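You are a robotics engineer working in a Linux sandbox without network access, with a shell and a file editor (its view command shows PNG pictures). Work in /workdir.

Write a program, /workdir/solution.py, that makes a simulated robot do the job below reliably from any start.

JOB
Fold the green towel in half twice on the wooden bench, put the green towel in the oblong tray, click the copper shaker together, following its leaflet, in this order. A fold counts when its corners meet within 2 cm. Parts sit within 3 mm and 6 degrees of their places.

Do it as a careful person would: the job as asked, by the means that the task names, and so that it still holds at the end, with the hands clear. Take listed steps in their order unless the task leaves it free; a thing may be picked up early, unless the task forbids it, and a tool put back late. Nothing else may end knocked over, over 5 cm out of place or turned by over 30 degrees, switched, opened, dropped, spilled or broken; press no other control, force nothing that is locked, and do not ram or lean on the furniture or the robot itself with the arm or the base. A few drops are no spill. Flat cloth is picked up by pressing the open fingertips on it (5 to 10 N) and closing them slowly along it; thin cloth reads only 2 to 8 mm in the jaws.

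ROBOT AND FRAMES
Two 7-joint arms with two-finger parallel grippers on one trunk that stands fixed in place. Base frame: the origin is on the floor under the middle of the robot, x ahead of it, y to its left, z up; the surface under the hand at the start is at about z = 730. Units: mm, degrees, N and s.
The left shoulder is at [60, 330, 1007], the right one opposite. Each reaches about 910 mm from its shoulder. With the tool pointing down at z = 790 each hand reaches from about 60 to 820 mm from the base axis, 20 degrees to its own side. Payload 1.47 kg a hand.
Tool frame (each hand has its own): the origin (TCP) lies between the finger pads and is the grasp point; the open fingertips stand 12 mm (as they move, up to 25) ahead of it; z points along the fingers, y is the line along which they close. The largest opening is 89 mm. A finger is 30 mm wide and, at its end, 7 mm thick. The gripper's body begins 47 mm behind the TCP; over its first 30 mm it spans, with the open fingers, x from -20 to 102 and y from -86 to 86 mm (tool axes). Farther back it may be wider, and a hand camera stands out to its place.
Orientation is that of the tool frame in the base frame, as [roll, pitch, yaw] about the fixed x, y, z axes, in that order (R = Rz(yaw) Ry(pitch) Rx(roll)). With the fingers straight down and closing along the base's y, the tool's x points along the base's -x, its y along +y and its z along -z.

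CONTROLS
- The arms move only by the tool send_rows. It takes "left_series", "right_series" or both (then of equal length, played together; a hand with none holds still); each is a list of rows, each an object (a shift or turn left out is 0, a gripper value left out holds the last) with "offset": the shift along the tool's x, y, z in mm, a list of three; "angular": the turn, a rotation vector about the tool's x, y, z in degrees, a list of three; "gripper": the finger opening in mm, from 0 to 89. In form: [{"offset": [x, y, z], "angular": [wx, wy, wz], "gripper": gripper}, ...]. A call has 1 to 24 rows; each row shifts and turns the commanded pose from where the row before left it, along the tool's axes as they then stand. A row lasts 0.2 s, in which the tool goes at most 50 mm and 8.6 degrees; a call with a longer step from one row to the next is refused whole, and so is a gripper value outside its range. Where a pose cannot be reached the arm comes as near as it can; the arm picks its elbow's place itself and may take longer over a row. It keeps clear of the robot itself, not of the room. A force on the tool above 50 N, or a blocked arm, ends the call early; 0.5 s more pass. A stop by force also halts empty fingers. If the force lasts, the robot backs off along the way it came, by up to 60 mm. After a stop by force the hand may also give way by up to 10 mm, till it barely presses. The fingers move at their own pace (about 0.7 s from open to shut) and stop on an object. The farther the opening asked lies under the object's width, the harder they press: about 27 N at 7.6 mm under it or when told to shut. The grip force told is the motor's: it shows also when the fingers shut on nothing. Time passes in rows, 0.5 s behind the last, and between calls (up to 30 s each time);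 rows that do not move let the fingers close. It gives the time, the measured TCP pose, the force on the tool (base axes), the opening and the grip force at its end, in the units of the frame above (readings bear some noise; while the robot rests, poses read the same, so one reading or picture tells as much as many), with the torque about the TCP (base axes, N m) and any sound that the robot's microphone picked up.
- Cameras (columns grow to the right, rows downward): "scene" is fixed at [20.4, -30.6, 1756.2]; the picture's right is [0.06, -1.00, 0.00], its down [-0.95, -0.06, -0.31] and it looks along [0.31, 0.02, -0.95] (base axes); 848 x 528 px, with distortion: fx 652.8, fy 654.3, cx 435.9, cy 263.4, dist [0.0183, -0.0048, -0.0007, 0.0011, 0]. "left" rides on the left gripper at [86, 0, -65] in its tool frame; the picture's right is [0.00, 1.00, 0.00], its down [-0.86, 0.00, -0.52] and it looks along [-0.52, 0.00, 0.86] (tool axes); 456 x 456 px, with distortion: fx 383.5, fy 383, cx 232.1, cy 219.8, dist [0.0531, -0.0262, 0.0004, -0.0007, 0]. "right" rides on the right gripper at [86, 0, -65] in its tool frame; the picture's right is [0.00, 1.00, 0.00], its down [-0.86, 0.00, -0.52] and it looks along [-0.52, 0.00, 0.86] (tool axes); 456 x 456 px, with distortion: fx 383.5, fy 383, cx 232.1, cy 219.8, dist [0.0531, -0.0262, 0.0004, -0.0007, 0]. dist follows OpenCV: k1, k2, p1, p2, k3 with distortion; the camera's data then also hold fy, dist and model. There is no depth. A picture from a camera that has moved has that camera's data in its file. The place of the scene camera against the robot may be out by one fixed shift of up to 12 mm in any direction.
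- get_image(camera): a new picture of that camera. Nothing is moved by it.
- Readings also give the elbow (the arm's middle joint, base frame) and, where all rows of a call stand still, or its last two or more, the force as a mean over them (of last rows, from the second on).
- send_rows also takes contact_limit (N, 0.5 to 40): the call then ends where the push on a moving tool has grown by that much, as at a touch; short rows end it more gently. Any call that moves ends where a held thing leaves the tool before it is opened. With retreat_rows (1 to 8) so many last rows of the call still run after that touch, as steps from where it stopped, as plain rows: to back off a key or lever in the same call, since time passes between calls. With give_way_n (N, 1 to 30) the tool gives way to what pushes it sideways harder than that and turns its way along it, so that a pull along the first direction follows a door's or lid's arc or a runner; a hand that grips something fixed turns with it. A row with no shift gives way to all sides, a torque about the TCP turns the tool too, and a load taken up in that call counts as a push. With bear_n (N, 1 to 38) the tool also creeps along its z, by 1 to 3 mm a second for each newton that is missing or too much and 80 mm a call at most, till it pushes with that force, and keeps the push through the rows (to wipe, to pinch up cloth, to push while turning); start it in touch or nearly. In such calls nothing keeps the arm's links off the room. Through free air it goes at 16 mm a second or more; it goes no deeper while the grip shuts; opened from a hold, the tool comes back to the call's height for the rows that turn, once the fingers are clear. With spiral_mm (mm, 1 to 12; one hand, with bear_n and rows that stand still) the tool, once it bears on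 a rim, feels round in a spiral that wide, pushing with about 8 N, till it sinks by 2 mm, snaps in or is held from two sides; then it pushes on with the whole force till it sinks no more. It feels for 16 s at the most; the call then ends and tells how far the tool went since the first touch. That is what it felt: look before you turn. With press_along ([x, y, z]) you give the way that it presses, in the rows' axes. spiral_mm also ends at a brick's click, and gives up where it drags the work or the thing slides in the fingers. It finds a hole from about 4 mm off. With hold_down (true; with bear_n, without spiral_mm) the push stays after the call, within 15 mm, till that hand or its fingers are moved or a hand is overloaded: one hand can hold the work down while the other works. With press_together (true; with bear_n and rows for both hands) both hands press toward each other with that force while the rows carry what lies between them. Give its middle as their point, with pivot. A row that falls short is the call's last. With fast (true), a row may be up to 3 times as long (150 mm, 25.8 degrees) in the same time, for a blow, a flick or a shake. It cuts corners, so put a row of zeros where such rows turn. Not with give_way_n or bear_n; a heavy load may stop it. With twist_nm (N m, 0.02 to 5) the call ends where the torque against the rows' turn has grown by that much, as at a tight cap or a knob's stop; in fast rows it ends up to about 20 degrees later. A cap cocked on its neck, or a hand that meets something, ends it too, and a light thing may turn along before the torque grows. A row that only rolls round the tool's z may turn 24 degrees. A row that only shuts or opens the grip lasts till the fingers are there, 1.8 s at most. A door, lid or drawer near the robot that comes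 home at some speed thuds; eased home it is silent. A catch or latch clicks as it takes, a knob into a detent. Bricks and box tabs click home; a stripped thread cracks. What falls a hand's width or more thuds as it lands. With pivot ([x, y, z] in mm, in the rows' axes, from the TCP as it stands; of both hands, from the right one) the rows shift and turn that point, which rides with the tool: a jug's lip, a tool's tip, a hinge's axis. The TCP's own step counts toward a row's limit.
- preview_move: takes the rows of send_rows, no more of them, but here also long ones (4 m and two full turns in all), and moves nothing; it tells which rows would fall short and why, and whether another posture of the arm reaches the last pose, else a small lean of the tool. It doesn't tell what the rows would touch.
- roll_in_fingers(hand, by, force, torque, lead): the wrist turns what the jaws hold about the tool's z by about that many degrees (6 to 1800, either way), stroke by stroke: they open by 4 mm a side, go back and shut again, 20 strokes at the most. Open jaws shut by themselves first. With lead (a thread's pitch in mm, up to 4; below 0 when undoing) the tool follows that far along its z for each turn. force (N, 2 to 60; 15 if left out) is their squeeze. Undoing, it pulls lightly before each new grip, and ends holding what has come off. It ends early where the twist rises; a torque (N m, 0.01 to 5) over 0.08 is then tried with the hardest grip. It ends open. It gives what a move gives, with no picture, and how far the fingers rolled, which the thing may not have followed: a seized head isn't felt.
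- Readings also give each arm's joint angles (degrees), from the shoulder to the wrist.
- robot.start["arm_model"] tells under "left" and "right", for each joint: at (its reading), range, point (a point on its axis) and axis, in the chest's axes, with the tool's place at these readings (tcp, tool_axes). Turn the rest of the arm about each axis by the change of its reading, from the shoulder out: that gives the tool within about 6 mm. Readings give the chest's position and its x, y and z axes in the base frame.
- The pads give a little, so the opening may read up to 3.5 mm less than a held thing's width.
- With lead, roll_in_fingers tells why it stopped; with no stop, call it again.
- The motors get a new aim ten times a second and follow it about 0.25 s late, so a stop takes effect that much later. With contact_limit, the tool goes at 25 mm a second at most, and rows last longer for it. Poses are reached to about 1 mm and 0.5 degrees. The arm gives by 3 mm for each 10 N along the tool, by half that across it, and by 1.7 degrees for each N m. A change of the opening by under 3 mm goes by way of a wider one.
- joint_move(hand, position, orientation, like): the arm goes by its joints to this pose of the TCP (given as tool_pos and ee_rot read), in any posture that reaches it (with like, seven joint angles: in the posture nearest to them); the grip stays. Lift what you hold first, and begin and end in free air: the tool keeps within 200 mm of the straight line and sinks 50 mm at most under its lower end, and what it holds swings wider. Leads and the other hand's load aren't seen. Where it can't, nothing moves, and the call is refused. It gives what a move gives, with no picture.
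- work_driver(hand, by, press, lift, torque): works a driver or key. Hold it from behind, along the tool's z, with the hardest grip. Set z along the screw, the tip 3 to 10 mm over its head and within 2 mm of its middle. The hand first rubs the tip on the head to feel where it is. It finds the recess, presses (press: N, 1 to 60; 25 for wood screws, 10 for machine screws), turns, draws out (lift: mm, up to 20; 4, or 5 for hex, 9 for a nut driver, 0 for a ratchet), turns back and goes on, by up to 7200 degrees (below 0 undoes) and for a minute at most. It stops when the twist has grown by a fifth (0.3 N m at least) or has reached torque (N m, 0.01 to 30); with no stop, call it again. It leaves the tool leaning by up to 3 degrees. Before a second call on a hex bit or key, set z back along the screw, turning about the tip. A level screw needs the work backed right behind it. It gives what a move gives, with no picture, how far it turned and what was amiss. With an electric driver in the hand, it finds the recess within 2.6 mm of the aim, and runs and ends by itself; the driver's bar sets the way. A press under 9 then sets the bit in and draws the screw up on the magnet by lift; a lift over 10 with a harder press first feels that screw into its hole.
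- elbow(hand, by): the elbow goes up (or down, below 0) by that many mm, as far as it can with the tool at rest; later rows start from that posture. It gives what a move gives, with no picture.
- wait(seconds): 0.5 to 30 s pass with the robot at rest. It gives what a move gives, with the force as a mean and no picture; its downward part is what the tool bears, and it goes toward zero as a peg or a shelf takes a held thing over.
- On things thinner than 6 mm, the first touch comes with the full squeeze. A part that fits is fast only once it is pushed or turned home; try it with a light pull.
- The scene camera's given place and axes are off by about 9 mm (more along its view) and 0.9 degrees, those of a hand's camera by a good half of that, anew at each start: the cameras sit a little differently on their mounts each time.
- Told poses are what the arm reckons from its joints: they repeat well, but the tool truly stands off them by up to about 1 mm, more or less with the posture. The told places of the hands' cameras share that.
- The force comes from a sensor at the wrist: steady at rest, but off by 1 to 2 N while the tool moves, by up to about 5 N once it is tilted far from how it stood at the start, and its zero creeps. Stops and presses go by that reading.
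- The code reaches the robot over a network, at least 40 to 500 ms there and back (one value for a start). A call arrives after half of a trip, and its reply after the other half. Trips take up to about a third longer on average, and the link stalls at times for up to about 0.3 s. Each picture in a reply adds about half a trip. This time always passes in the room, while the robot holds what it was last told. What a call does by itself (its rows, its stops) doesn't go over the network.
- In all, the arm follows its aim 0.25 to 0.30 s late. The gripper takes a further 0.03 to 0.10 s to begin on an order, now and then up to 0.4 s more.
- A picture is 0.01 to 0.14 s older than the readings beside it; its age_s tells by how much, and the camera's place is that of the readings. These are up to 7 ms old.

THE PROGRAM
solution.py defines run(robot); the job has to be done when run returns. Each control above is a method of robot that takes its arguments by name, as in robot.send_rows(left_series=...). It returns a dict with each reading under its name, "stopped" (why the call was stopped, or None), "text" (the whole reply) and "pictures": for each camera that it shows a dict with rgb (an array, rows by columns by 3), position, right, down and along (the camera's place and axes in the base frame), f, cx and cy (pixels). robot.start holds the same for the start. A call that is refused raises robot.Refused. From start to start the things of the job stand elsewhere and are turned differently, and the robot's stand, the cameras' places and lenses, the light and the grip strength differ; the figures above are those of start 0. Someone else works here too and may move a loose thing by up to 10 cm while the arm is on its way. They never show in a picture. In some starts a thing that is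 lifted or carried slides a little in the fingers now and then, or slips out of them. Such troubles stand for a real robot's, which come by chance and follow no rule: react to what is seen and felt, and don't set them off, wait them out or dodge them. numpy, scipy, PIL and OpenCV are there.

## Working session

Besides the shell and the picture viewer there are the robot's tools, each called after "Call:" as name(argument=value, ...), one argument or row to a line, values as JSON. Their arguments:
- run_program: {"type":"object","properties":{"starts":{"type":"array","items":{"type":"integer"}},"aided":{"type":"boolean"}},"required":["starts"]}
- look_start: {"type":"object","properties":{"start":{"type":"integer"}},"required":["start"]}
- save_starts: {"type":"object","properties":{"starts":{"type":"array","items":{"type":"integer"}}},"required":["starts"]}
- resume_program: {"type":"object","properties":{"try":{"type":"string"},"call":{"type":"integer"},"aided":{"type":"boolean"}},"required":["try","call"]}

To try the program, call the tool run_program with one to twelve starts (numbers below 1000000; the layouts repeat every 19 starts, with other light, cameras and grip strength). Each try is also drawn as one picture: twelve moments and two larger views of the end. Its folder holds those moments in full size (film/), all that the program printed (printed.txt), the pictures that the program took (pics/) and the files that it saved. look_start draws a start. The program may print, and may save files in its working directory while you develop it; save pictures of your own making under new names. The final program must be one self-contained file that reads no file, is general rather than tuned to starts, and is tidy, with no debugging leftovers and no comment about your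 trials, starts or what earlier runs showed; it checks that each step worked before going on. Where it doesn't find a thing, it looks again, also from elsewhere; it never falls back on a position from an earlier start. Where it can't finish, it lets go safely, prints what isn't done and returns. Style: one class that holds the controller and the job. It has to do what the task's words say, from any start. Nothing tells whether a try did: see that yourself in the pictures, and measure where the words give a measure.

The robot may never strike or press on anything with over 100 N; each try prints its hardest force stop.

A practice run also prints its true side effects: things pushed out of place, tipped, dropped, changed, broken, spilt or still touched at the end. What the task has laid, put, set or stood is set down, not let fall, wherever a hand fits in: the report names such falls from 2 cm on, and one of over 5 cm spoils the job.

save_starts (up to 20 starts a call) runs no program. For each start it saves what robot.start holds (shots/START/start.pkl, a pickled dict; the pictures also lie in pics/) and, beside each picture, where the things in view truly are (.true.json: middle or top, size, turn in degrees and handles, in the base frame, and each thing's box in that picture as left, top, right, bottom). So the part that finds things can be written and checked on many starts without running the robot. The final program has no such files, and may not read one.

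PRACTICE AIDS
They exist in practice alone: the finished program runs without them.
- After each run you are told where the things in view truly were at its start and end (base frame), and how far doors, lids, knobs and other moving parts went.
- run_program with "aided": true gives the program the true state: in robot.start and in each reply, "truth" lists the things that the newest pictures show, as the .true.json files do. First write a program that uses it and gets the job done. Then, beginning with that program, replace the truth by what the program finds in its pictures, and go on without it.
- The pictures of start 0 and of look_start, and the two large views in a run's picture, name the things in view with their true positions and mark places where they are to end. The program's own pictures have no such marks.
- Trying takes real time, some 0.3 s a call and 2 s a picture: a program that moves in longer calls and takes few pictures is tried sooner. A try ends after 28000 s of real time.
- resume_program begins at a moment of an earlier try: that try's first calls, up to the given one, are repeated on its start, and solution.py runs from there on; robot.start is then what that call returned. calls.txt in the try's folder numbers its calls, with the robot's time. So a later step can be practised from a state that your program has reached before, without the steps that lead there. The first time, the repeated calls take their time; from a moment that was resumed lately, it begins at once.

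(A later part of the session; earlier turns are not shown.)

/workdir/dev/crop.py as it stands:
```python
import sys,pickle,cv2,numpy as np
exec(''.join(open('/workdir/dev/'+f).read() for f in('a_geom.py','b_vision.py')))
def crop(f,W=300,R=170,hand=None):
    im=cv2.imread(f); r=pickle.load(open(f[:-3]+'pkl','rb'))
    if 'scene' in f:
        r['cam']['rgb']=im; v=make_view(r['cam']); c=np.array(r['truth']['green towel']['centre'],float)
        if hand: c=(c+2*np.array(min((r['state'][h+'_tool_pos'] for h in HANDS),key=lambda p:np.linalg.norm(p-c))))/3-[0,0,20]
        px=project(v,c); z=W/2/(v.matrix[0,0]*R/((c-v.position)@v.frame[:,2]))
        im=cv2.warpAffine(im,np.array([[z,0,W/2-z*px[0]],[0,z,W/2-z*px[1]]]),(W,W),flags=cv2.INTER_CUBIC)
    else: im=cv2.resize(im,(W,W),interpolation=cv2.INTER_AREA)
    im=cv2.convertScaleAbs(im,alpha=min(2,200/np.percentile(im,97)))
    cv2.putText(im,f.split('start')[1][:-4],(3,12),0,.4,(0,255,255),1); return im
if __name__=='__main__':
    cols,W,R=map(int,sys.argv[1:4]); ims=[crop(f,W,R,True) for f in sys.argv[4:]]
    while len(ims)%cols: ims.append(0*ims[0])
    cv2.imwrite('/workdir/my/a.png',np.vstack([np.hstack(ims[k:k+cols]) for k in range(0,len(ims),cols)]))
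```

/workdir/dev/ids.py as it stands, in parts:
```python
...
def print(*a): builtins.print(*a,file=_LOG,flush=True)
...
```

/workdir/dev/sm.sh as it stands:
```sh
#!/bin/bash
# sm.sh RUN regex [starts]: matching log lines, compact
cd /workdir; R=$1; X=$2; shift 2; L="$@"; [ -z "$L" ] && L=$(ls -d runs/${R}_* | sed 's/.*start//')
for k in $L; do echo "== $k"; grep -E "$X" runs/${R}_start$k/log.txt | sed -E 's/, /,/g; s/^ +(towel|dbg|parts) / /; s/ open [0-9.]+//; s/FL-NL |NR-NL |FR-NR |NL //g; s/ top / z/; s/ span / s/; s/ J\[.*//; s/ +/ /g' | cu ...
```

```bash
cd /workdir; for k in 1 9 12 18; do W=100 ./dev/sm.sh 029 'towel ' $k | sed -n '1p;/FOLD1/,$p' | grep -v drag; done
```

```text
== 1
 FOLD1 [372,253,731] [-10,-1,7] [-2,-421,0] [-6,6,6] z746 s421 421
 slid [ 0. -20.] [371,234,731] [-9,-1,7] [-1,-421,0] [-6,6,6] z746 s421 421
 pinched w[10.9] [371,231,731] [-10,-1,7] [13,-413,0] [5,4,28] z763 s413 413
 down [371,231,731] [-10,-1,7] [13,-412,0] [4,5,29] z761 s412 412
 opened [371,231,731] [-10,-1,7] [2,-419,0] [-6,4,5] z746 s419 419
 pinched w[4.0] [371,231,731] [-10,-1,7] [29,-411,6] [-9,5,30] z767 s412 412
 lifted [371,231,731] [-10,-1,7] [38,-344,62] [-25,33,32] z825 s352 346
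 down [371,231,731] [-10,-1,7] [33,-412,10] [-16,12,34] z775 s413 413
 opened [371,231,731] [-10,-1,7] [20,-418,0] [-17,1,10] z749 s418 418
 pinched w[5.1] [371,227,731] [-10,-1,7] [27,-406,7] [-11,4,22] z760 s407 407
 lifted [371,231,731] [-10,-1,7] [21,-343,59] [-12,19,38] z828 s349 344
 down [371,233,731] [-11,-1,4] [-5,-67,12] [-7,6,28] z771 s74 67
 opened [371,232,731] [-11,0,1] [-15,-19,24] [-8,20,-25] z755 s34 24
 FOLD2 [374,228,731] [-11,0,1] [-22,-12,9] [-4,13,-10] z748 s27 26
 slid [114. -65.] [447,12,731] [0,-11,1] [10,-23,9] [-13,-2,-9] z748 s27 25
 pinched w[3.5] [446,19,731] [-2,-11,1] [8,-28,9] [-13,0,-9] z768 s30 29
 lifted w3.5 [442,37,731] [-2,-13,0] [6,-29,4] [-13,-1,-4] z801 s31 31
 down [443,26,731] [-3,-13,1] [5,-29,8] [-12,1,-8] z767 s30 29
 opened [443,20,731] [-2,-12,1] [5,-28,6] [-12,0,-6] z753 s29 29
 TRAY [443,20,731] [-2,-12,1] [5,-28,6] [-12,0,-6] z753 s29 29
 pinched w[7.7] [451,17,731] [-3,-13,1] [5,-32,5] [-12,2,-5] z776 s33 32
 lifted w5.1 [453,16,731] [-2,-12,0] [6,-30,3] [-11,1,-3] z814 s31 31
 down [444,296,735] [-4,-1,1] [6,-15,5] [-11,0,-5] z784 s18 17
 opened [444,296,735] [-5,-2,1] [5,-15,5] [-11,0,-5] z774 s17 16
 TRAY [444,296,735] [-5,-2,1] [5,-15,5] [-11,0,-5] z774 s17 16
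== 9
 FOLD1 [386,304,731] [-11,0,6] [-14,-421,0] [-7,6,6] z746 s421 421
 slid [ 0. -5.] [386,300,731] [-10,0,6] [-14,-421,0] [-7,6,7] z746 s421 421
 pinched w[6.9] [386,298,731] [-10,0,6] [1,-414,6] [-5,5,22] z761 s414 414
 lifted [386,298,731] [-10,0,6] [0,-339,61] [-6,-3,10] z824 s349 342
 down [386,300,731] [-11,0,1] [-3,-53,16] [-5,0,11] z786 s60 54
 opened [386,300,731] [-11,1,1] [-11,-3,14] [-5,6,-3] z757 s20 16
 FOLD2 [388,295,731] [-11,0,1] [-12,-2,10] [-5,6,-6] z750 s18 17
 slid [105. -70.] [450,74,731] [-1,-11,1] [2,-13,9] [-7,-4,-6] z750 s18 18
 pinched w[10.8] [457,68,731] [-1,-11,1] [2,-14,10] [-7,-4,-6] z765 s19 19
 lifted w10.8 [456,64,731] [-1,-12,1] [3,-7,7] [-7,-9,-3] z798 s17 16
 down [458,335,735] [-5,-3,2] [-4,24,7] [-5,-20,-4] z773 s27 27
 opened [458,335,735] [-6,-2,1] [-6,29,7] [-4,-24,-5] z771 s32 31
 TRAY [458,335,735] [-6,-2,1] [-6,29,7] [-4,-24,-5] z771 s32 31
 pinched w[6.9] [459,335,735] [-6,-2,1] [-3,27,8] [-7,-22,-5] z777 s30 29
 lifted w3.2 [459,334,735] [-7,-4,2] [-4,27,7] [-7,-23,-4] z812 s32 31
 down [459,335,735] [-7,-5,2] [-4,26,7] [-7,-22,-3] z782 s32 31
 opened [459,335,735] [-7,-5,1] [-5,26,6] [-6,-23,-4] z781 s31 31
 TRAY [459,335,735] [-7,-5,1] [-5,26,6] [-6,-23,-4] z781 s31 31
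== 12
 FOLD1 [427,182,731] [-9,-1,4] [0,-421,0] [-6,8,6] z746 s421 421
 slid [50. 5.] [476,188,731] [-8,-1,4] [-1,-421,0] [-5,7,6] z746 s421 421
 pinched w[6.4] [476,182,731] [-9,-1,4] [18,-406,7] [-5,1,12] z756 s406 406
 lifted [476,182,731] [-9,-1,4] [9,-333,61] [-6,1,12] z826 s340 333
 down [475,185,731] [-9,-2,0] [3,-51,16] [-5,0,11] z786 s58 51
 opened [475,185,731] [-8,-2,0] [-4,-3,15] [-5,6,-6] z757 s16 9
 FOLD2 [481,185,731] [-9,-1,0] [-6,-1,9] [-5,5,-4] z750 s13 12
 slid [ 76. -65.] [517,-39,731] [1,-9,0] [2,-6,9] [-6,-4,-4] z751 s12 11
 pinched w[7.6] [522,-41,731] [1,-8,0] [1,-7,10] [-5,-4,-4] z762 s13 12
 lifted w7.1 [515,-27,731] [0,-9,1] [0,-8,5] [-5,-3,-3] z799 s12 12
 down [528,249,735] [-3,2,1] [-3,5,8] [-5,-4,-3] z770 s10 8
 opened [528,249,735] [-3,2,1] [-3,5,8] [-6,-4,-4] z761 s10 9
 TRAY [528,249,735] [-3,2,1] [-3,5,8] [-6,-4,-4] z761 s10 9
== 18
 FOLD1 [396,293,731] [-8,1,7] [-17,-421,0] [-4,7,7] z746 s422 422
 pinched w[6.5] [394,291,731] [-8,1,7] [-2,-416,1] [1,7,26] z758 s417 417
 lifted [394,291,731] [-8,1,7] [-3,-339,60] [-3,-1,10] z827 s347 341
 down [394,293,731] [-8,1,3] [-5,-52,13] [-2,0,12] z790 s58 53
 opened [394,293,731] [-8,1,3] [-14,-4,20] [-3,9,-18] z751 s25 18
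 FOLD2 [399,294,731] [-9,1,1] [-17,1,7] [-2,4,-6] z750 s20 20
 slid [ 72. -62.] [430,76,731] [-1,-8,1] [-1,-16,7] [-4,-2,-7] z750 s19 19
 pinched w[7.2] [438,72,731] [-1,-9,1] [1,-18,5] [-5,-1,-5] z772 s19 19
 lifted w6.1 [430,93,731] [-1,-9,1] [0,-19,4] [-5,-2,-3] z811 s22 22
 down [420,366,735] [-7,4,2] [-2,-9,5] [-7,0,-5] z783 s14 14
 opened [420,366,735] [-8,4,2] [-3,-9,5] [-7,0,-5] z777 s14 14
 TRAY [420,366,735] [-8,4,2] [-3,-9,5] [-7,0,-5] z777 s14 14
```

```bash
cd /workdir; for k in 9 11 12; do grep -nE "PIC|TRAY" runs/029_start$k/log.txt | sed -n '/lay_in_tray/,$p' | cut -c1-70 | head -9; done
```

```text
131:#101 PIC p022_left lay_in_tray<do
142:  towel TRAY NL [458, 335, 735] FL-NL [-6, -2, 1] NR-NL [-6, 29, 7
146:#110 PIC p023_left view_from_above<survey_towel
148:#112 PIC p024_left view_from_above<find_tray
159:#118 PIC p025_left lay_in_tray<do
164:  towel TRAY NL [459, 335, 735] FL-NL [-7, -5, 1] NR-NL [-5, 26, 6
168:#124 PIC p026_left view_from_above<survey_towel
170:#126 PIC p027_left view_from_above<find_tray
140:#106 PIC p022_left lay_in_tray<do
151:  towel TRAY NL [380, 345, 735] FL-NL [-5, -15, 0] NR-NL [-3, 13, 
155:#115 PIC p023_left view_from_above<survey_towel
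157:#117 PIC p024_left view_from_above<find_tray
148:#116 PIC p024_left lay_in_tray<do
159:  towel TRAY NL [528, 249, 735] FL-NL [-3, 2, 1] NR-NL [-3, 5, 8] 
163:#125 PIC p025_left view_from_above<survey_towel
165:#127 PIC p026_left view_from_above<find_tray
```

```bash
cd /workdir; python3 dev/crop.py 3 456 170 runs/029_start9/p022_left.png runs/029_start11/p022_left.png runs/029_start12/p024_left.png runs/029_start9/p023_left.png runs/029_start11/p023_left.png runs/029_start12/p025_left.png
```

```text
(no output)
```

View /workdir/my/a.png

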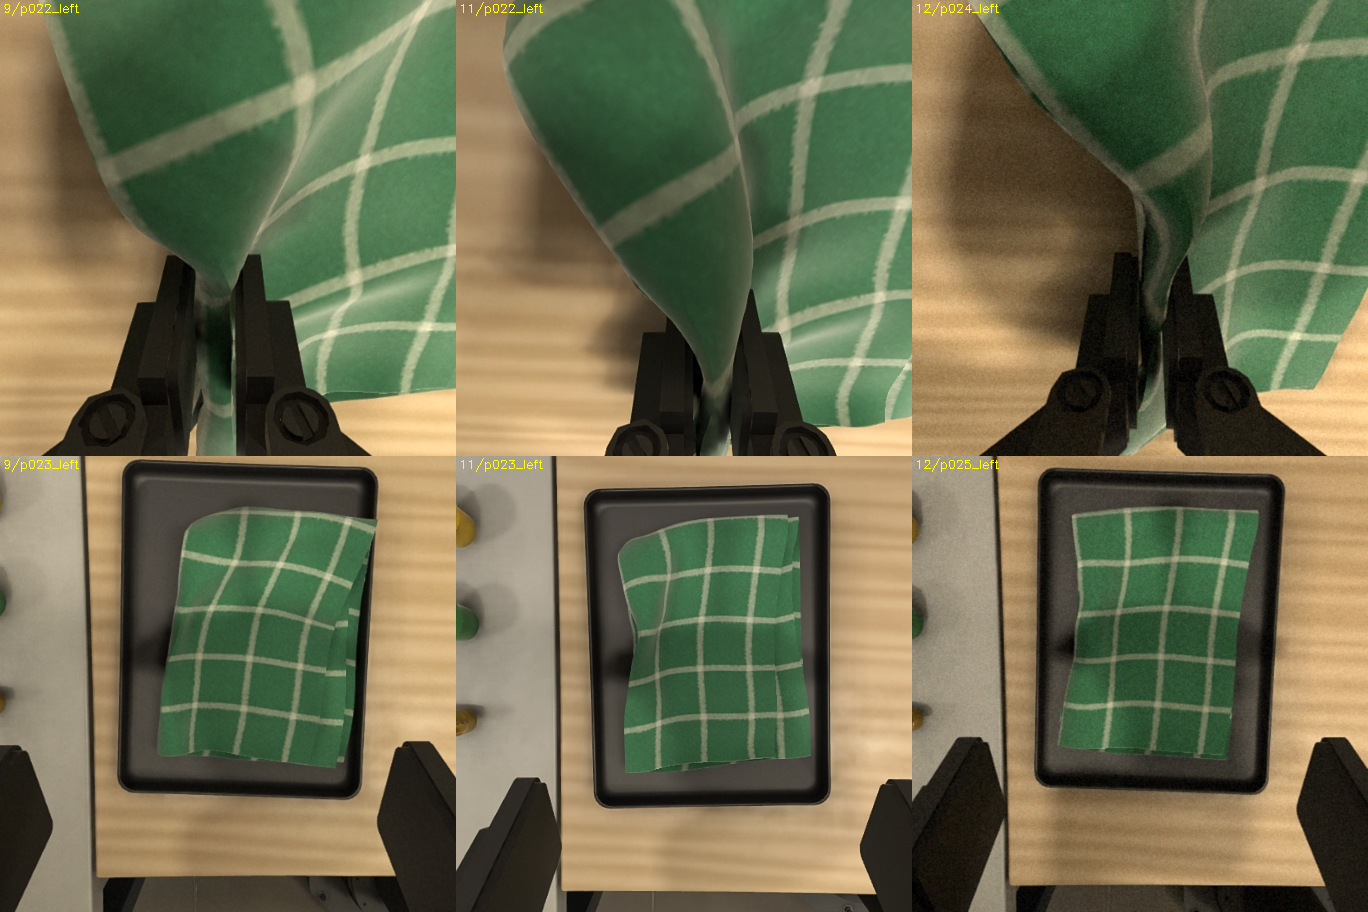

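```bash
cd /workdir; grep -B4 "towel pinched" runs/029_start12/log.txt | cut -c1-200 | sed 's/ J\[[^|]*//g' | sed -n '7,20p'; cat > /tmp/tab.py <<'E'
import re,glob,collections,sys
T=collections.defaultdict(list)
for d in sorted(glob.glob('/workdir/runs/0*')):
    n=int(d.split('/')[-1][:3])
    if n<int(sys.argv[1]): continue
    try: L=[l for l in open(d+'/log.txt') if l.startswith('#') and 'PIC' not in l]
    except: continue
    for a,b in zip(L,L[1:]):
        if ' B t=' in a and ' B t=' in b:
            wa=re.findall(r' w([0-9.]+)',a); wb=re.findall(r' w([0-9.]+)',b); t=re.findall(r'\] \[(-?\d+), (-?\d+), (-?\d+)\] F\[.*?, .*?, (.*?)\]',a)
            for x,y,tt in zip(wa,wb,t):
                if float(x)>20 and float(y)<16: T[(len(wa),round(float(x)-6),round(float(tt[3])),round((int(tt[1])**2+int(tt[2])**2)**.5))].append(f'{y}')
M=collections.defaultdict(list)
for k in sorted(T): M[k[:2]].append(f'F{k[2]}t{k[3]}:'+','.join(T[k]))
for k in M: print(k,' '.join(M[k]))
E
python3 /tmp/tab.py 24
```

```text
#72 [second_fold<do] joint_move t=169.0 r [536.1, -213.2, 931.1] [0, 0, 0] F[0.1, -0.2, 0.3] w88.8 g0.0
#73 [touch<pinch]  t=172.1 r [534.9, -219.6, 762.2] [0, 1, 0] F[0.3, 0.0, -0.1] w42.8 g0.0
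#74 [touch<pinch] B t=174.8 r [537.3, -217.3, 754.3] [0, 1, 0] F[-1.2, 1.2, 8.3] w43.7 g1.7
#75 [pinch<second_fold] B t=178.1 r [538.3, -198.5, 756.8] [-1, 1, 0] F[0.2, -2.2, 8.4] w6.4 g10.5
  towel pinched w[6.4] NL [476, 182, 731] FL-NL [-9, -1, 4] NR-NL [18, -406, 7] FR-NR [-5, 1, 12] top 756 open 0.49 span 406 406
--
#111 [lay_in_tray<do] joint_move t=262.9 l [618.7, 57.4, 900.4] [0, 0, 0] F[-0.2, -0.1, 0.1] w88.3 g0.0
#112 [touch<pinch]  t=265.1 l [618.7, 77.0, 760.5] [0, -2, 0] F[0.0, -0.2, 0.2] w57.5 g0.0
#113 [touch<pinch] B t=267.8 l [619.7, 74.5, 753.2] [0, -2, 0] F[-2.9, 0.1, 10.1] w58.9 g2.1
#114 [pinch<lay_in_tray] B t=271.7 l [622.2, 47.7, 757.9] [0, -2, -1] F[0.2, 2.4, 10.2] w7.6 g15.4
  towel pinched w[7.6] NL [522, -41, 731] FL-NL [1, -8, 0] NR-NL [1, -7, 10] FR-NR [-5, -4, -4] top 762 open 0.23 span 13 12
(1, 24) F7t3:6.8 F8t3:3.6
(1, 26) F9t3:6.8
(1, 28) F8t3:9.7
(1, 30) F7t3:8.4 F8t3:6.4
(1, 31) F8t3:4.3
(1, 32) F8t3:4.8 F9t3:5.6
(1, 34) F8t3:7.5,7.1
(1, 35) F8t2:6.1 F8t3:5.6
(1, 36) F8t3:4.3
(1, 37) F8t1:6.5,6.9 F8t2:4.0,6.7 F9t1:7.2
(1, 38) F8t1:10.9,9.9,6.4,9.5,8.3 F8t2:11.8
(1, 39) F9t0:7.2
(1, 40) F7t0:8.3,8.2 F7t1:8.8 F8t0:4.4,8.4,6.4,7.6,8.0 F8t1:8.1,8.8,7.3 F8t4:0.0
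(1, 41) F6t3:6.9 F7t0:4.3 F7t3:7.2 F8t0:7.2,6.8,8.8,8.0 F8t1:10.8,4.2 F8t3:8.8 F9t0:9.9,10.6 F9t3:4.8 F10t1:7.2
(1, 42) F8t3:5.7
(1, 43) F8t3:5.1
(1, 44) F7t0:9.8 F8t0:4.8,6.8,8.8,6.1 F8t2:10.3
(1, 45) F8t2:10.8 F8t3:6.4 F9t0:8.3
(1, 46) F8t3:4.1
(1, 47) F10t2:10.8 F11t2:8.7
(1, 49) F8t3:4.2
(1, 50) F8t3:4.3
(1, 51) F8t3:8.0
(1, 53) F8t1:6.9 F9t2:7.1,11.3,7.2 F10t2:7.2,7.5,9.1,5.5,3.5,7.6,6.1,4.1,6.9
(1, 54) F10t2:11.2
(1, 57) F11t2:10.1,8.8
(1, 61) F9t2:7.7 F10t2:7.7
(1, 67) F10t2:7.6,7.2,8.8,8.5,7.1,11.2
(2, 38) F4t0:2.7 F4t1:3.6 F6t0:2.9,2.8,2.9,2.8,2.9,4.0,2.7,2.8,8.1 F6t1:1.6 F7t0:3.5,3.2,2.9,3.7,4.4,2.9,4.1,4.3,2.8,3.6,4.4,3.6,4.3,2.8,3.2,3.2,2.7,3.1,3.6,3.5,3.3,3.9,2.7,2.9,4.3,8.1,3.2,2.8,2.7,4.0,4.4,2.4,3.6,4.3 F8t0:2.8,3.1,3.2,2.8,3.2,3.6,3.8
(2, 39) F6t0:3.6,2.8,2.5,4.2 F7t0:2.9,2.8,2.7,3.6,5.2,2.7,2.8,2.9,2.4,3.6,4.8,2.9,2.9,3.4,2.9,1.9,4.3,4.5,2.7 F8t0:3.6,3.0
(2, 45) F7t0:4.8,7.6
```

```bash
cd /workdir; F=""; for d in runs/028_start{13,17,18} runs/029_start{1,17,8}; do for p in $(grep -E "PIC.*second_fold<do" $d/log.txt | awk '{print $3}'); do F="$F $d/$p.png"; done; done; python3 dev/crop.py 5 300 170 $F; W=100 dev/sm.sh 028 'towel (lifted N|FOLD2)' 13 17 18;  W=100 dev/sm.sh 029 'towel (lifted N|FOLD2)' 17 8
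```

```text
== 13
 lifted [435,205,731] [6,5,6] [17,-345,65] [5,52,19] z815 s355 350
 FOLD2 [438,202,731] [6,5,1] [2,-4,6] [4,2,-3] z765 s11 10
== 17
 lifted [396,188,731] [5,5,7] [48,-354,55] [-18,30,35] z821 s365 362
 lifted [390,153,730] [3,5,8] [66,-333,58] [-16,2,27] z819 s348 344
 lifted [389,149,730] [4,4,8] [55,-328,65] [-17,9,23] z821 s341 336
 FOLD2 [388,144,730] [3,5,2] [-3,-8,8] [-6,7,-8] z754 s16 14
== 18
 lifted [381,279,731] [2,5,6] [9,-340,67] [9,48,20] z826 s350 345
 FOLD2 [382,277,731] [2,5,2] [-9,-9,10] [35,-9,-7] z752 s37 36
== 17
 lifted [430,134,731] [-19,1,5] [14,-404,0] [28,58,71] z816 s406 406
 lifted [428,106,731] [-26,-8,3] [-5,-374,4] [29,31,72] z818 s374 374
 FOLD2 [425,136,731] [-26,-9,2] [-15,-101,3] [16,60,21] z755 s102 102
== 8
 lifted [435,142,731] [-22,2,6] [28,-328,66] [-29,-19,-1] z812 s355 350
 FOLD2 [440,143,731] [-24,3,0] [-2,6,11] [-29,2,-9] z757 s32 32
```

View /workdir/my/a.png

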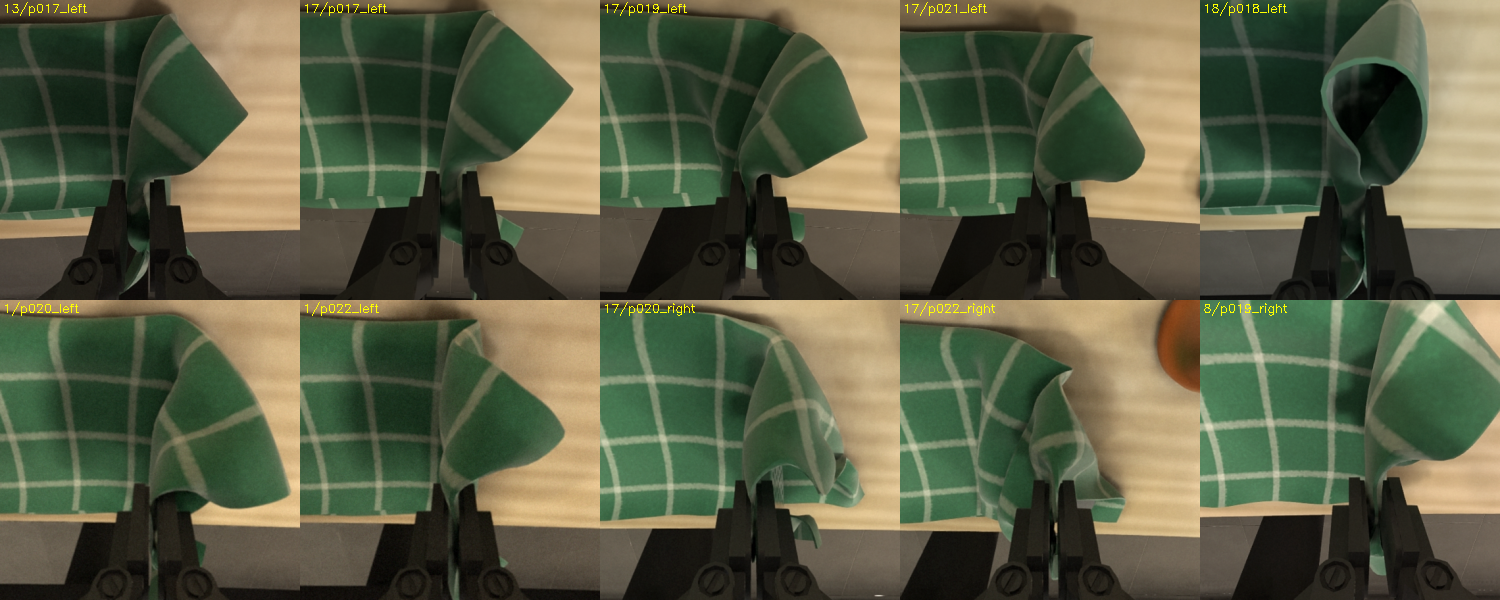

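```bash
cd /workdir; W=150 dev/sm.sh 028 'towel |spread' 17 | sed -n '/FOLD1/,/FOLD2/p' | sed -n '2,24p' | cut -c1-120
```

```text
 slid [ 0. 25.] [396,191,731] [5,4,7] [19,-420,0] [0,10,5] z746 s424 424
 pinched w[10.6] [397,188,731] [4,5,7] [33,-414,0] [2,13,31] z762 s420 420
 lifted [396,188,731] [5,5,7] [48,-354,55] [-18,30,35] z821 s365 362
 down [396,188,731] [5,5,7] [34,-414,0] [1,8,27] z758 s420 420
 opened [396,188,731] [5,5,7] [26,-416,0] [-2,6,6] z750 s422 422
#66 [touch<spread] t=133.5 l [476.6,-148.8,763.2] [2,-3,0] F[0.2,-0.4,0.2] w3.0 g0.1
#67 [touch<spread] B t=135.9 l [477.9,-150.8,757.0] [2,-3,-1] F[0.1,0.3,5.2] w3.0 g0.0
#68 [spread<second_fold] B t=139.9 l [479.1,-187.7,744.6] [2,-3,0] F[0.0,1.2,5.0] w81.7 g1.7
#69 [rise<spread] t=141.0 l [478.3,-187.9,807.1] [2,-3,0] F[0.2,-0.1,0.0] w79.4 g0.0
 pinched w[10.3] [390,153,730] [3,4,8] [51,-401,13] [-7,11,18] z761 s408 408
 lifted [390,153,730] [3,5,8] [66,-333,58] [-16,2,27] z819 s348 344
 down [390,152,730] [4,4,7] [59,-403,9] [-10,11,29] z768 s411 411
 opened [390,152,730] [4,4,8] [42,-416,1] [-4,2,10] z756 s422 422
#82 [touch<spread] t=165.5 l [474.4,-178.9,762.7] [3,-3,0] F[0.0,0.1,0.0] w4.2 g0.0
#83 [touch<spread] B t=167.9 l [475.6,-180.9,757.0] [3,-3,0] F[-0.9,1.2,6.3] w4.2 g0.1
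#84 [spread<second_fold] B t=171.9 l [477.6,-217.3,748.9] [3,-2,-1] F[-0.1,1.4,6.8] w81.3 g3.1
#85 [rise<spread] t=172.9 l [475.9,-216.7,805.9] [3,-3,0] F[0.1,0.0,-0.2] w80.2 g0.1
 pinched w[4.2] [389,149,730] [4,4,8] [70,-392,16] [-16,6,12] z762 s402 401
 lifted [389,149,730] [4,4,8] [55,-328,65] [-17,9,23] z821 s341 336
 down [389,150,731] [3,4,3] [22,-68,12] [-8,-3,10] z773 s78 76
 opened [389,150,730] [3,4,4] [1,-12,16] [-9,9,-8] z759 s20 16
#99 [touch<spread] t=200.0 l [458.2,66.7,767.5] [3,3,0] F[0.0,0.2,-0.1] w2.7 g0.1
#100 [touch<spread] B t=202.4 l [459.2,67.0,758.0] [3,3,0] F[-1.0,-0.3,5.8] w2.7 g0.1
```

```bash
cd /workdir; python3 dev/crop.py 3 456 170 runs/029_start10/p004_left.png runs/029_start10/p005_left.png runs/029_start10/p012_right.png; W=150 dev/sm.sh 029 'towel |tray err|pinch<|<pinch' 10 | head -12 | cut -c1-130; grep -E "<pinch|pinch<" runs/029_start10/log.txt | head -3 | sed 's/ J\[[^|]*//g; s/, /,/g'
```

```text
== 10
 tray err [ 0. -1.] -1 [432.0,408.0]
#30 [touch<pinch] t=65.3 l [592.7,254.4,762.3] [-91,0,0] F[-0.3,-0.5,0.0] w44.0 g0.1
#31 [touch<pinch] B t=67.8 l [594.2,254.2,755.2] [-91,0,0] F[-1.5,0.2,7.2] w45.0 g1.5
#32 [pinch<first_fold] B t=71.6 l [573.7,254.3,756.8] [-91,0,0] F[-0.8,-0.2,7.7] w1.9 g24.2
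 pinched w[4.3,1.9] [326,309,735] [259,-8,23] [-23,-411,-4] [286,11,9] z758 s493 492
 down [326,309,735] [258,-9,23] [-23,-411,-4] [283,11,5] z758 s491 490
 opened [326,309,737] [273,-1,-4] [-30,-411,-6] [296,4,0] z745 s510 510
#46 [touch<pinch] t=103.0 l [607.0,261.0,762.0] [-97,0,0] F[0.2,-0.5,0.2] w43.7 g0.2
#47 [touch<pinch] B t=105.6 l [608.5,260.6,756.4] [-97,0,0] F[-1.6,-1.3,6.4] w44.3 g1.9
#48 [pinch<first_fold] B t=108.9 l [588.1,262.7,758.0] [-97,0,-1] F[1.7,-1.2,6.8] w8.1 g13.3
 pinched w[4.3,8.1] [366,303,741] [239,-4,6] [-68,-377,-10] [282,-4,7] z757 s483 483
#30 [touch<pinch]  t=65.3 l [592.7,254.4,762.3] [-91,0,0] F[-0.3,-0.5,0.0] w44.0 g0.1| r [586.1,-55.6,762.2] [89,0,0] F[-0.1,0.0,0.2] w44.0 g0.0
#31 [touch<pinch] B t=67.8 l [594.2,254.2,755.2] [-91,0,0] F[-1.5,0.2,7.2] w45.0 g1.5| r [587.0,-55.1,756.4] [89,0,0] F[-0.7,-0.9,6.8] w44.3 g1.1
#32 [pinch<first_fold] B t=71.6 l [573.7,254.3,756.8] [-91,0,0] F[-0.8,-0.2,7.7] w1.9 g24.2| r [566.9,-54.1,757.6] [89,0,0] F[1.5,0.2,6.2] w4.3 g4.2
```

View /workdir/my/a.png

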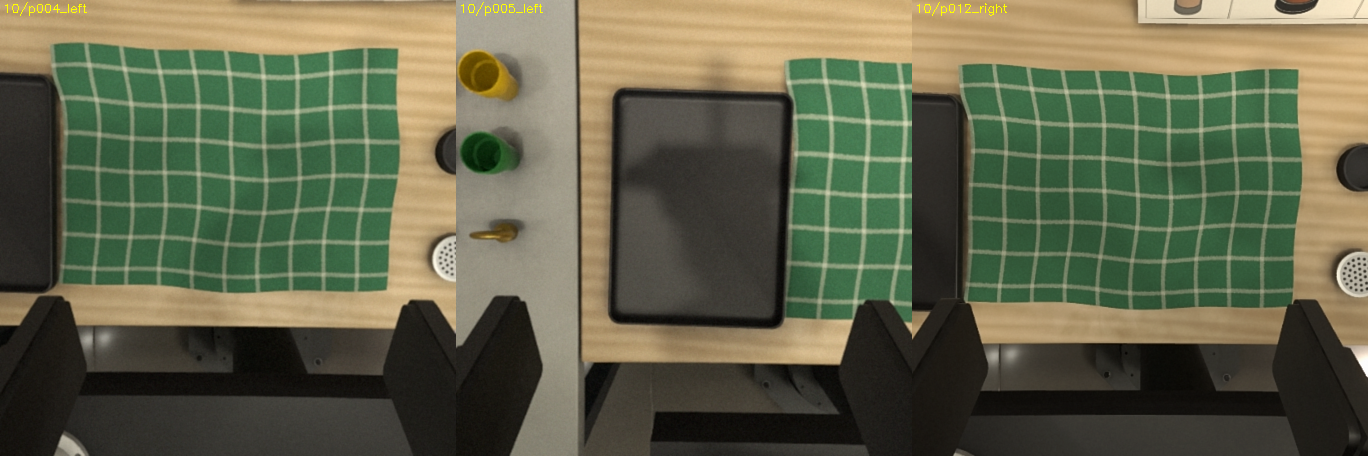

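```bash
cd /workdir; for d in runs/02[4-8]_*; do if grep -E " B t=.* \| r " $d/log.txt | grep -qE " w(1\.6|7\.6|5\.2|8\.1) "; then echo $d; grep -E "towel " $d/log.txt | sed '/FOLD1/q' | sed 's/, /,/g' | cut -c1-120; fi; done; for d in runs/02[4-7]_*; do echo -n "${d#runs/} "; grep -E "towel (pinched|FOLD2)" $d/log.txt | sed '/FOLD2/q' | tail -2 | sed -E 's/, /,/g; s/towel //; s/NL \[[-0-9,]*\] FL-NL//; s/top.*//; s/pinched (w[^ ]*).*FR-NR/\1/' | tr '\n' ' '| tr -s ' '; echo; done
```

```text
runs/024_start6
  towel flat NL [279,256,731] FL-NL [300,-4,0] NR-NL [-9,-423,0] FR-NR [299,-3,1] top 733 open 1.0 span 521 521
  towel pinched1 w3.1,1.6 NL [285,257,731] FL-NL [261,-17,8] NR-NL [-12,-423,0] FR-NR [265,7,0] top 746 open 0.94 span 4
  towel over NL [272,253,731] FL-NL [56,-5,30] NR-NL [-5,-423,0] FR-NR [61,20,13] top 769 open 0.52 span 423 423
  towel errs [ 1. -2.] [ 0. -2.]
  towel down NL [271,250,731] FL-NL [38,-5,11] NR-NL [-9,-413,0] FR-NR [50,8,5] top 750 open 0.52 span 413 413
  towel opened NL [273,247,731] FL-NL [25,-6,23] NR-NL [-17,-415,0] FR-NR [-5,17,7] top 754 open 0.52 span 415 415
  towel FOLD1 NL [276,247,731] FL-NL [6,4,5] NR-NL [-19,-419,0] FR-NR [-9,15,26] top 761 open 0.53 span 424 424
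runs/024_start7
  towel flat NL [393,355,731] FL-NL [299,-23,0] NR-NL [-37,-421,0] FR-NR [298,-23,1] top 732 open 1.0 span 521 521
  towel pinched1 w3.6,5.2 NL [398,355,731] FL-NL [276,-30,12] NR-NL [-38,-421,0] FR-NR [282,-11,7] top 746 open 0.95 spa
  towel over NL [384,355,731] FL-NL [75,-4,31] NR-NL [-36,-421,0] FR-NR [76,7,32] top 770 open 0.55 span 433 432
  towel errs [-1. -3.] [0. 0.]
  towel down NL [382,356,731] FL-NL [51,-2,15] NR-NL [-37,-421,0] FR-NR [57,8,13] top 754 open 0.53 span 428 428
  towel opened NL [382,356,731] FL-NL [10,2,11] NR-NL [-37,-420,0] FR-NR [10,8,11] top 750 open 0.53 span 425 425
  towel FOLD1 NL [384,356,731] FL-NL [7,3,6] NR-NL [-37,-420,0] FR-NR [7,7,6] top 748 open 0.53 span 425 425
runs/024_start9
  towel flat NL [397,305,731] FL-NL [300,-10,0] NR-NL [-19,-422,0] FR-NR [300,-10,1] top 732 open 1.0 span 521 521
  towel pinched1 w4.8,7.6 NL [402,305,731] FL-NL [271,-18,15] NR-NL [-20,-422,0] FR-NR [279,11,1] top 751 open 0.92 span
  towel over NL [385,296,731] FL-NL [84,4,33] NR-NL [-13,-422,0] FR-NR [78,30,14] top 776 open 0.55 span 438 437
  towel errs [-0. -3.] [-0. -1.]
  towel down NL [384,290,731] FL-NL [53,1,17] NR-NL [-36,-421,0] FR-NR [84,30,2] top 758 open 0.52 span 432 431
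  towel opened NL [384,290,731] FL-NL [19,7,9] NR-NL [-36,-421,0] FR-NR [-8,26,-1] top 747 open 0.53 span 432 432
  towel FOLD1 NL [385,289,731] FL-NL [17,8,5] NR-NL [-36,-420,0] FR-NR [-9,26,0] top 747 open 0.53 span 431 431
024_start0  pinched2 w4.8 [3,0,6] NR-NL [8,-407,3] FR-NR [10,4,14] FOLD2 [2,-1,2] NR-NL [-2,-12,6] FR-NR [7,9,0] 
024_start16  pinched2 w8.3 [4,1,7] NR-NL [6,-401,13] FR-NR [7,10,10] FOLD2 [4,1,2] NR-NL [-5,-18,10] FR-NR [7,6,-2] 
024_start2  pinched2 w6.8 [5,0,5] NR-NL [6,-402,11] FR-NR [0,10,7] FOLD2 [5,0,2] NR-NL [-5,-17,9] FR-NR [6,4,-1] 
024_start4  pinched2 w8.8 [5,3,7] NR-NL [11,-410,12] FR-NR [3,8,10] FOLD2 [4,3,1] NR-NL [-3,-15,9] FR-NR [4,5,-3] 
024_start5  pinched2 w6.1 [6,1,3] NR-NL [5,-408,6] FR-NR [8,5,7] FOLD2 [7,-1,1] NR-NL [2,-2,21] FR-NR [2,-3,-5] 
024_start6  pinched2 w9.8 [6,3,5] NR-NL [-3,-403,17] FR-NR [-17,27,18] FOLD2 [6,4,3] NR-NL [-2,-4,13] FR-NR [-3,-1,-4] 
024_start7  pinched2 w7.2 [7,2,6] NR-NL [-20,-414,1] FR-NR [10,9,27] FOLD2 [7,3,1] NR-NL [0,-9,8] FR-NR [4,3,-3] 
024_start9  pinched2 w6.9 [18,8,5] NR-NL [-8,-409,7] FR-NR [-15,16,21] FOLD2 [15,8,1] NR-NL [-7,-12,5] FR-NR [0,4,-1] 
025_start0  pinched2 w7.2 [2,4,6] NR-NL [7,-413,6] FR-NR [5,13,26] FOLD2 [2,3,2] NR-NL [-6,1,7] FR-NR [1,5,-5] 
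025_start14  pinched2 w8.1 [2,1,6] NR-NL [6,-410,9] FR-NR [2,8,14] FOLD2 [1,1,1] NR-NL [0,3,7] FR-NR [4,11,-5] 
025_start15  pinched2 w4.4 [16,5,4] NR-NL [-128,-388,-23] FR-NR [58,16,47] FOLD2 [12,5,0] NR-NL [-29,-24,27] FR-NR [64,47,0] 
025_start2  pinched2 w8.4 [3,2,6] NR-NL [9,-413,10] FR-NR [1,5,6] FOLD2 [2,3,3] NR-NL [-3,0,7] FR-NR [3,4,-2] 
025_start4  pinched2 w6.4 [2,3,5] NR-NL [9,-416,5] FR-NR [5,10,26] FOLD2 [2,4,1] NR-NL [-4,3,7] FR-NR [0,6,-6] 
025_start9  pinched2 w8.8 [0,2,6] NR-NL [1,-416,0] FR-NR [-2,4,21] FOLD2 [0,2,2] NR-NL [-4,-7,5] FR-NR [-2,5,-1] 
026_start15 
027_start0  pinched2 w6.8 [-3,1,6] NR-NL [7,-414,4] FR-NR [9,13,28] FOLD2 [-4,1,2] NR-NL [-10,-2,7] FR-NR [0,5,-4] 
027_start14  pinched2 w4.3 [-4,-2,6] NR-NL [11,-413,0] FR-NR [3,2,5] FOLD2 [-4,-1,1] NR-NL [-9,5,5] FR-NR [7,15,-3] 
027_start16  pinched2 w8.3 [-1,0,6] NR-NL [15,-412,9] FR-NR [0,13,22] FOLD2 [-1,1,2] NR-NL [-9,3,6] FR-NR [-2,1,-5] 
027_start2  pinched2 w8.8 [-2,1,5] NR-NL [16,-414,4] FR-NR [0,6,23] FOLD2 [-3,1,1] NR-NL [-10,-2,5] FR-NR [-2,3,-3] 
027_start4  pinched2 w7.2 [-2,4,6] NR-NL [14,-414,8] FR-NR [-1,12,25] FOLD2 [-2,4,2] NR-NL [-11,-3,8] FR-NR [-1,5,-8] 
027_start5  pinched2 w9.9 [1,2,7] NR-NL [17,-414,1] FR-NR [12,6,26] FOLD2 [0,1,1] NR-NL [5,-176,0] FR-NR [-13,164,3] 
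027_start7  pinched2 w8.8 [-3,0,5] NR-NL [-14,-413,5] FR-NR [6,15,28] FOLD2 [-4,1,1] NR-NL [-12,-6,7] FR-NR [1,5,-5] 
027_start9  pinched2 w7.6 [-2,-1,7] NR-NL [3,-414,5] FR-NR [8,13,27] FOLD2 [-2,-1,1] NR-NL [-11,-7,6] FR-NR [2,4,-4] 
```

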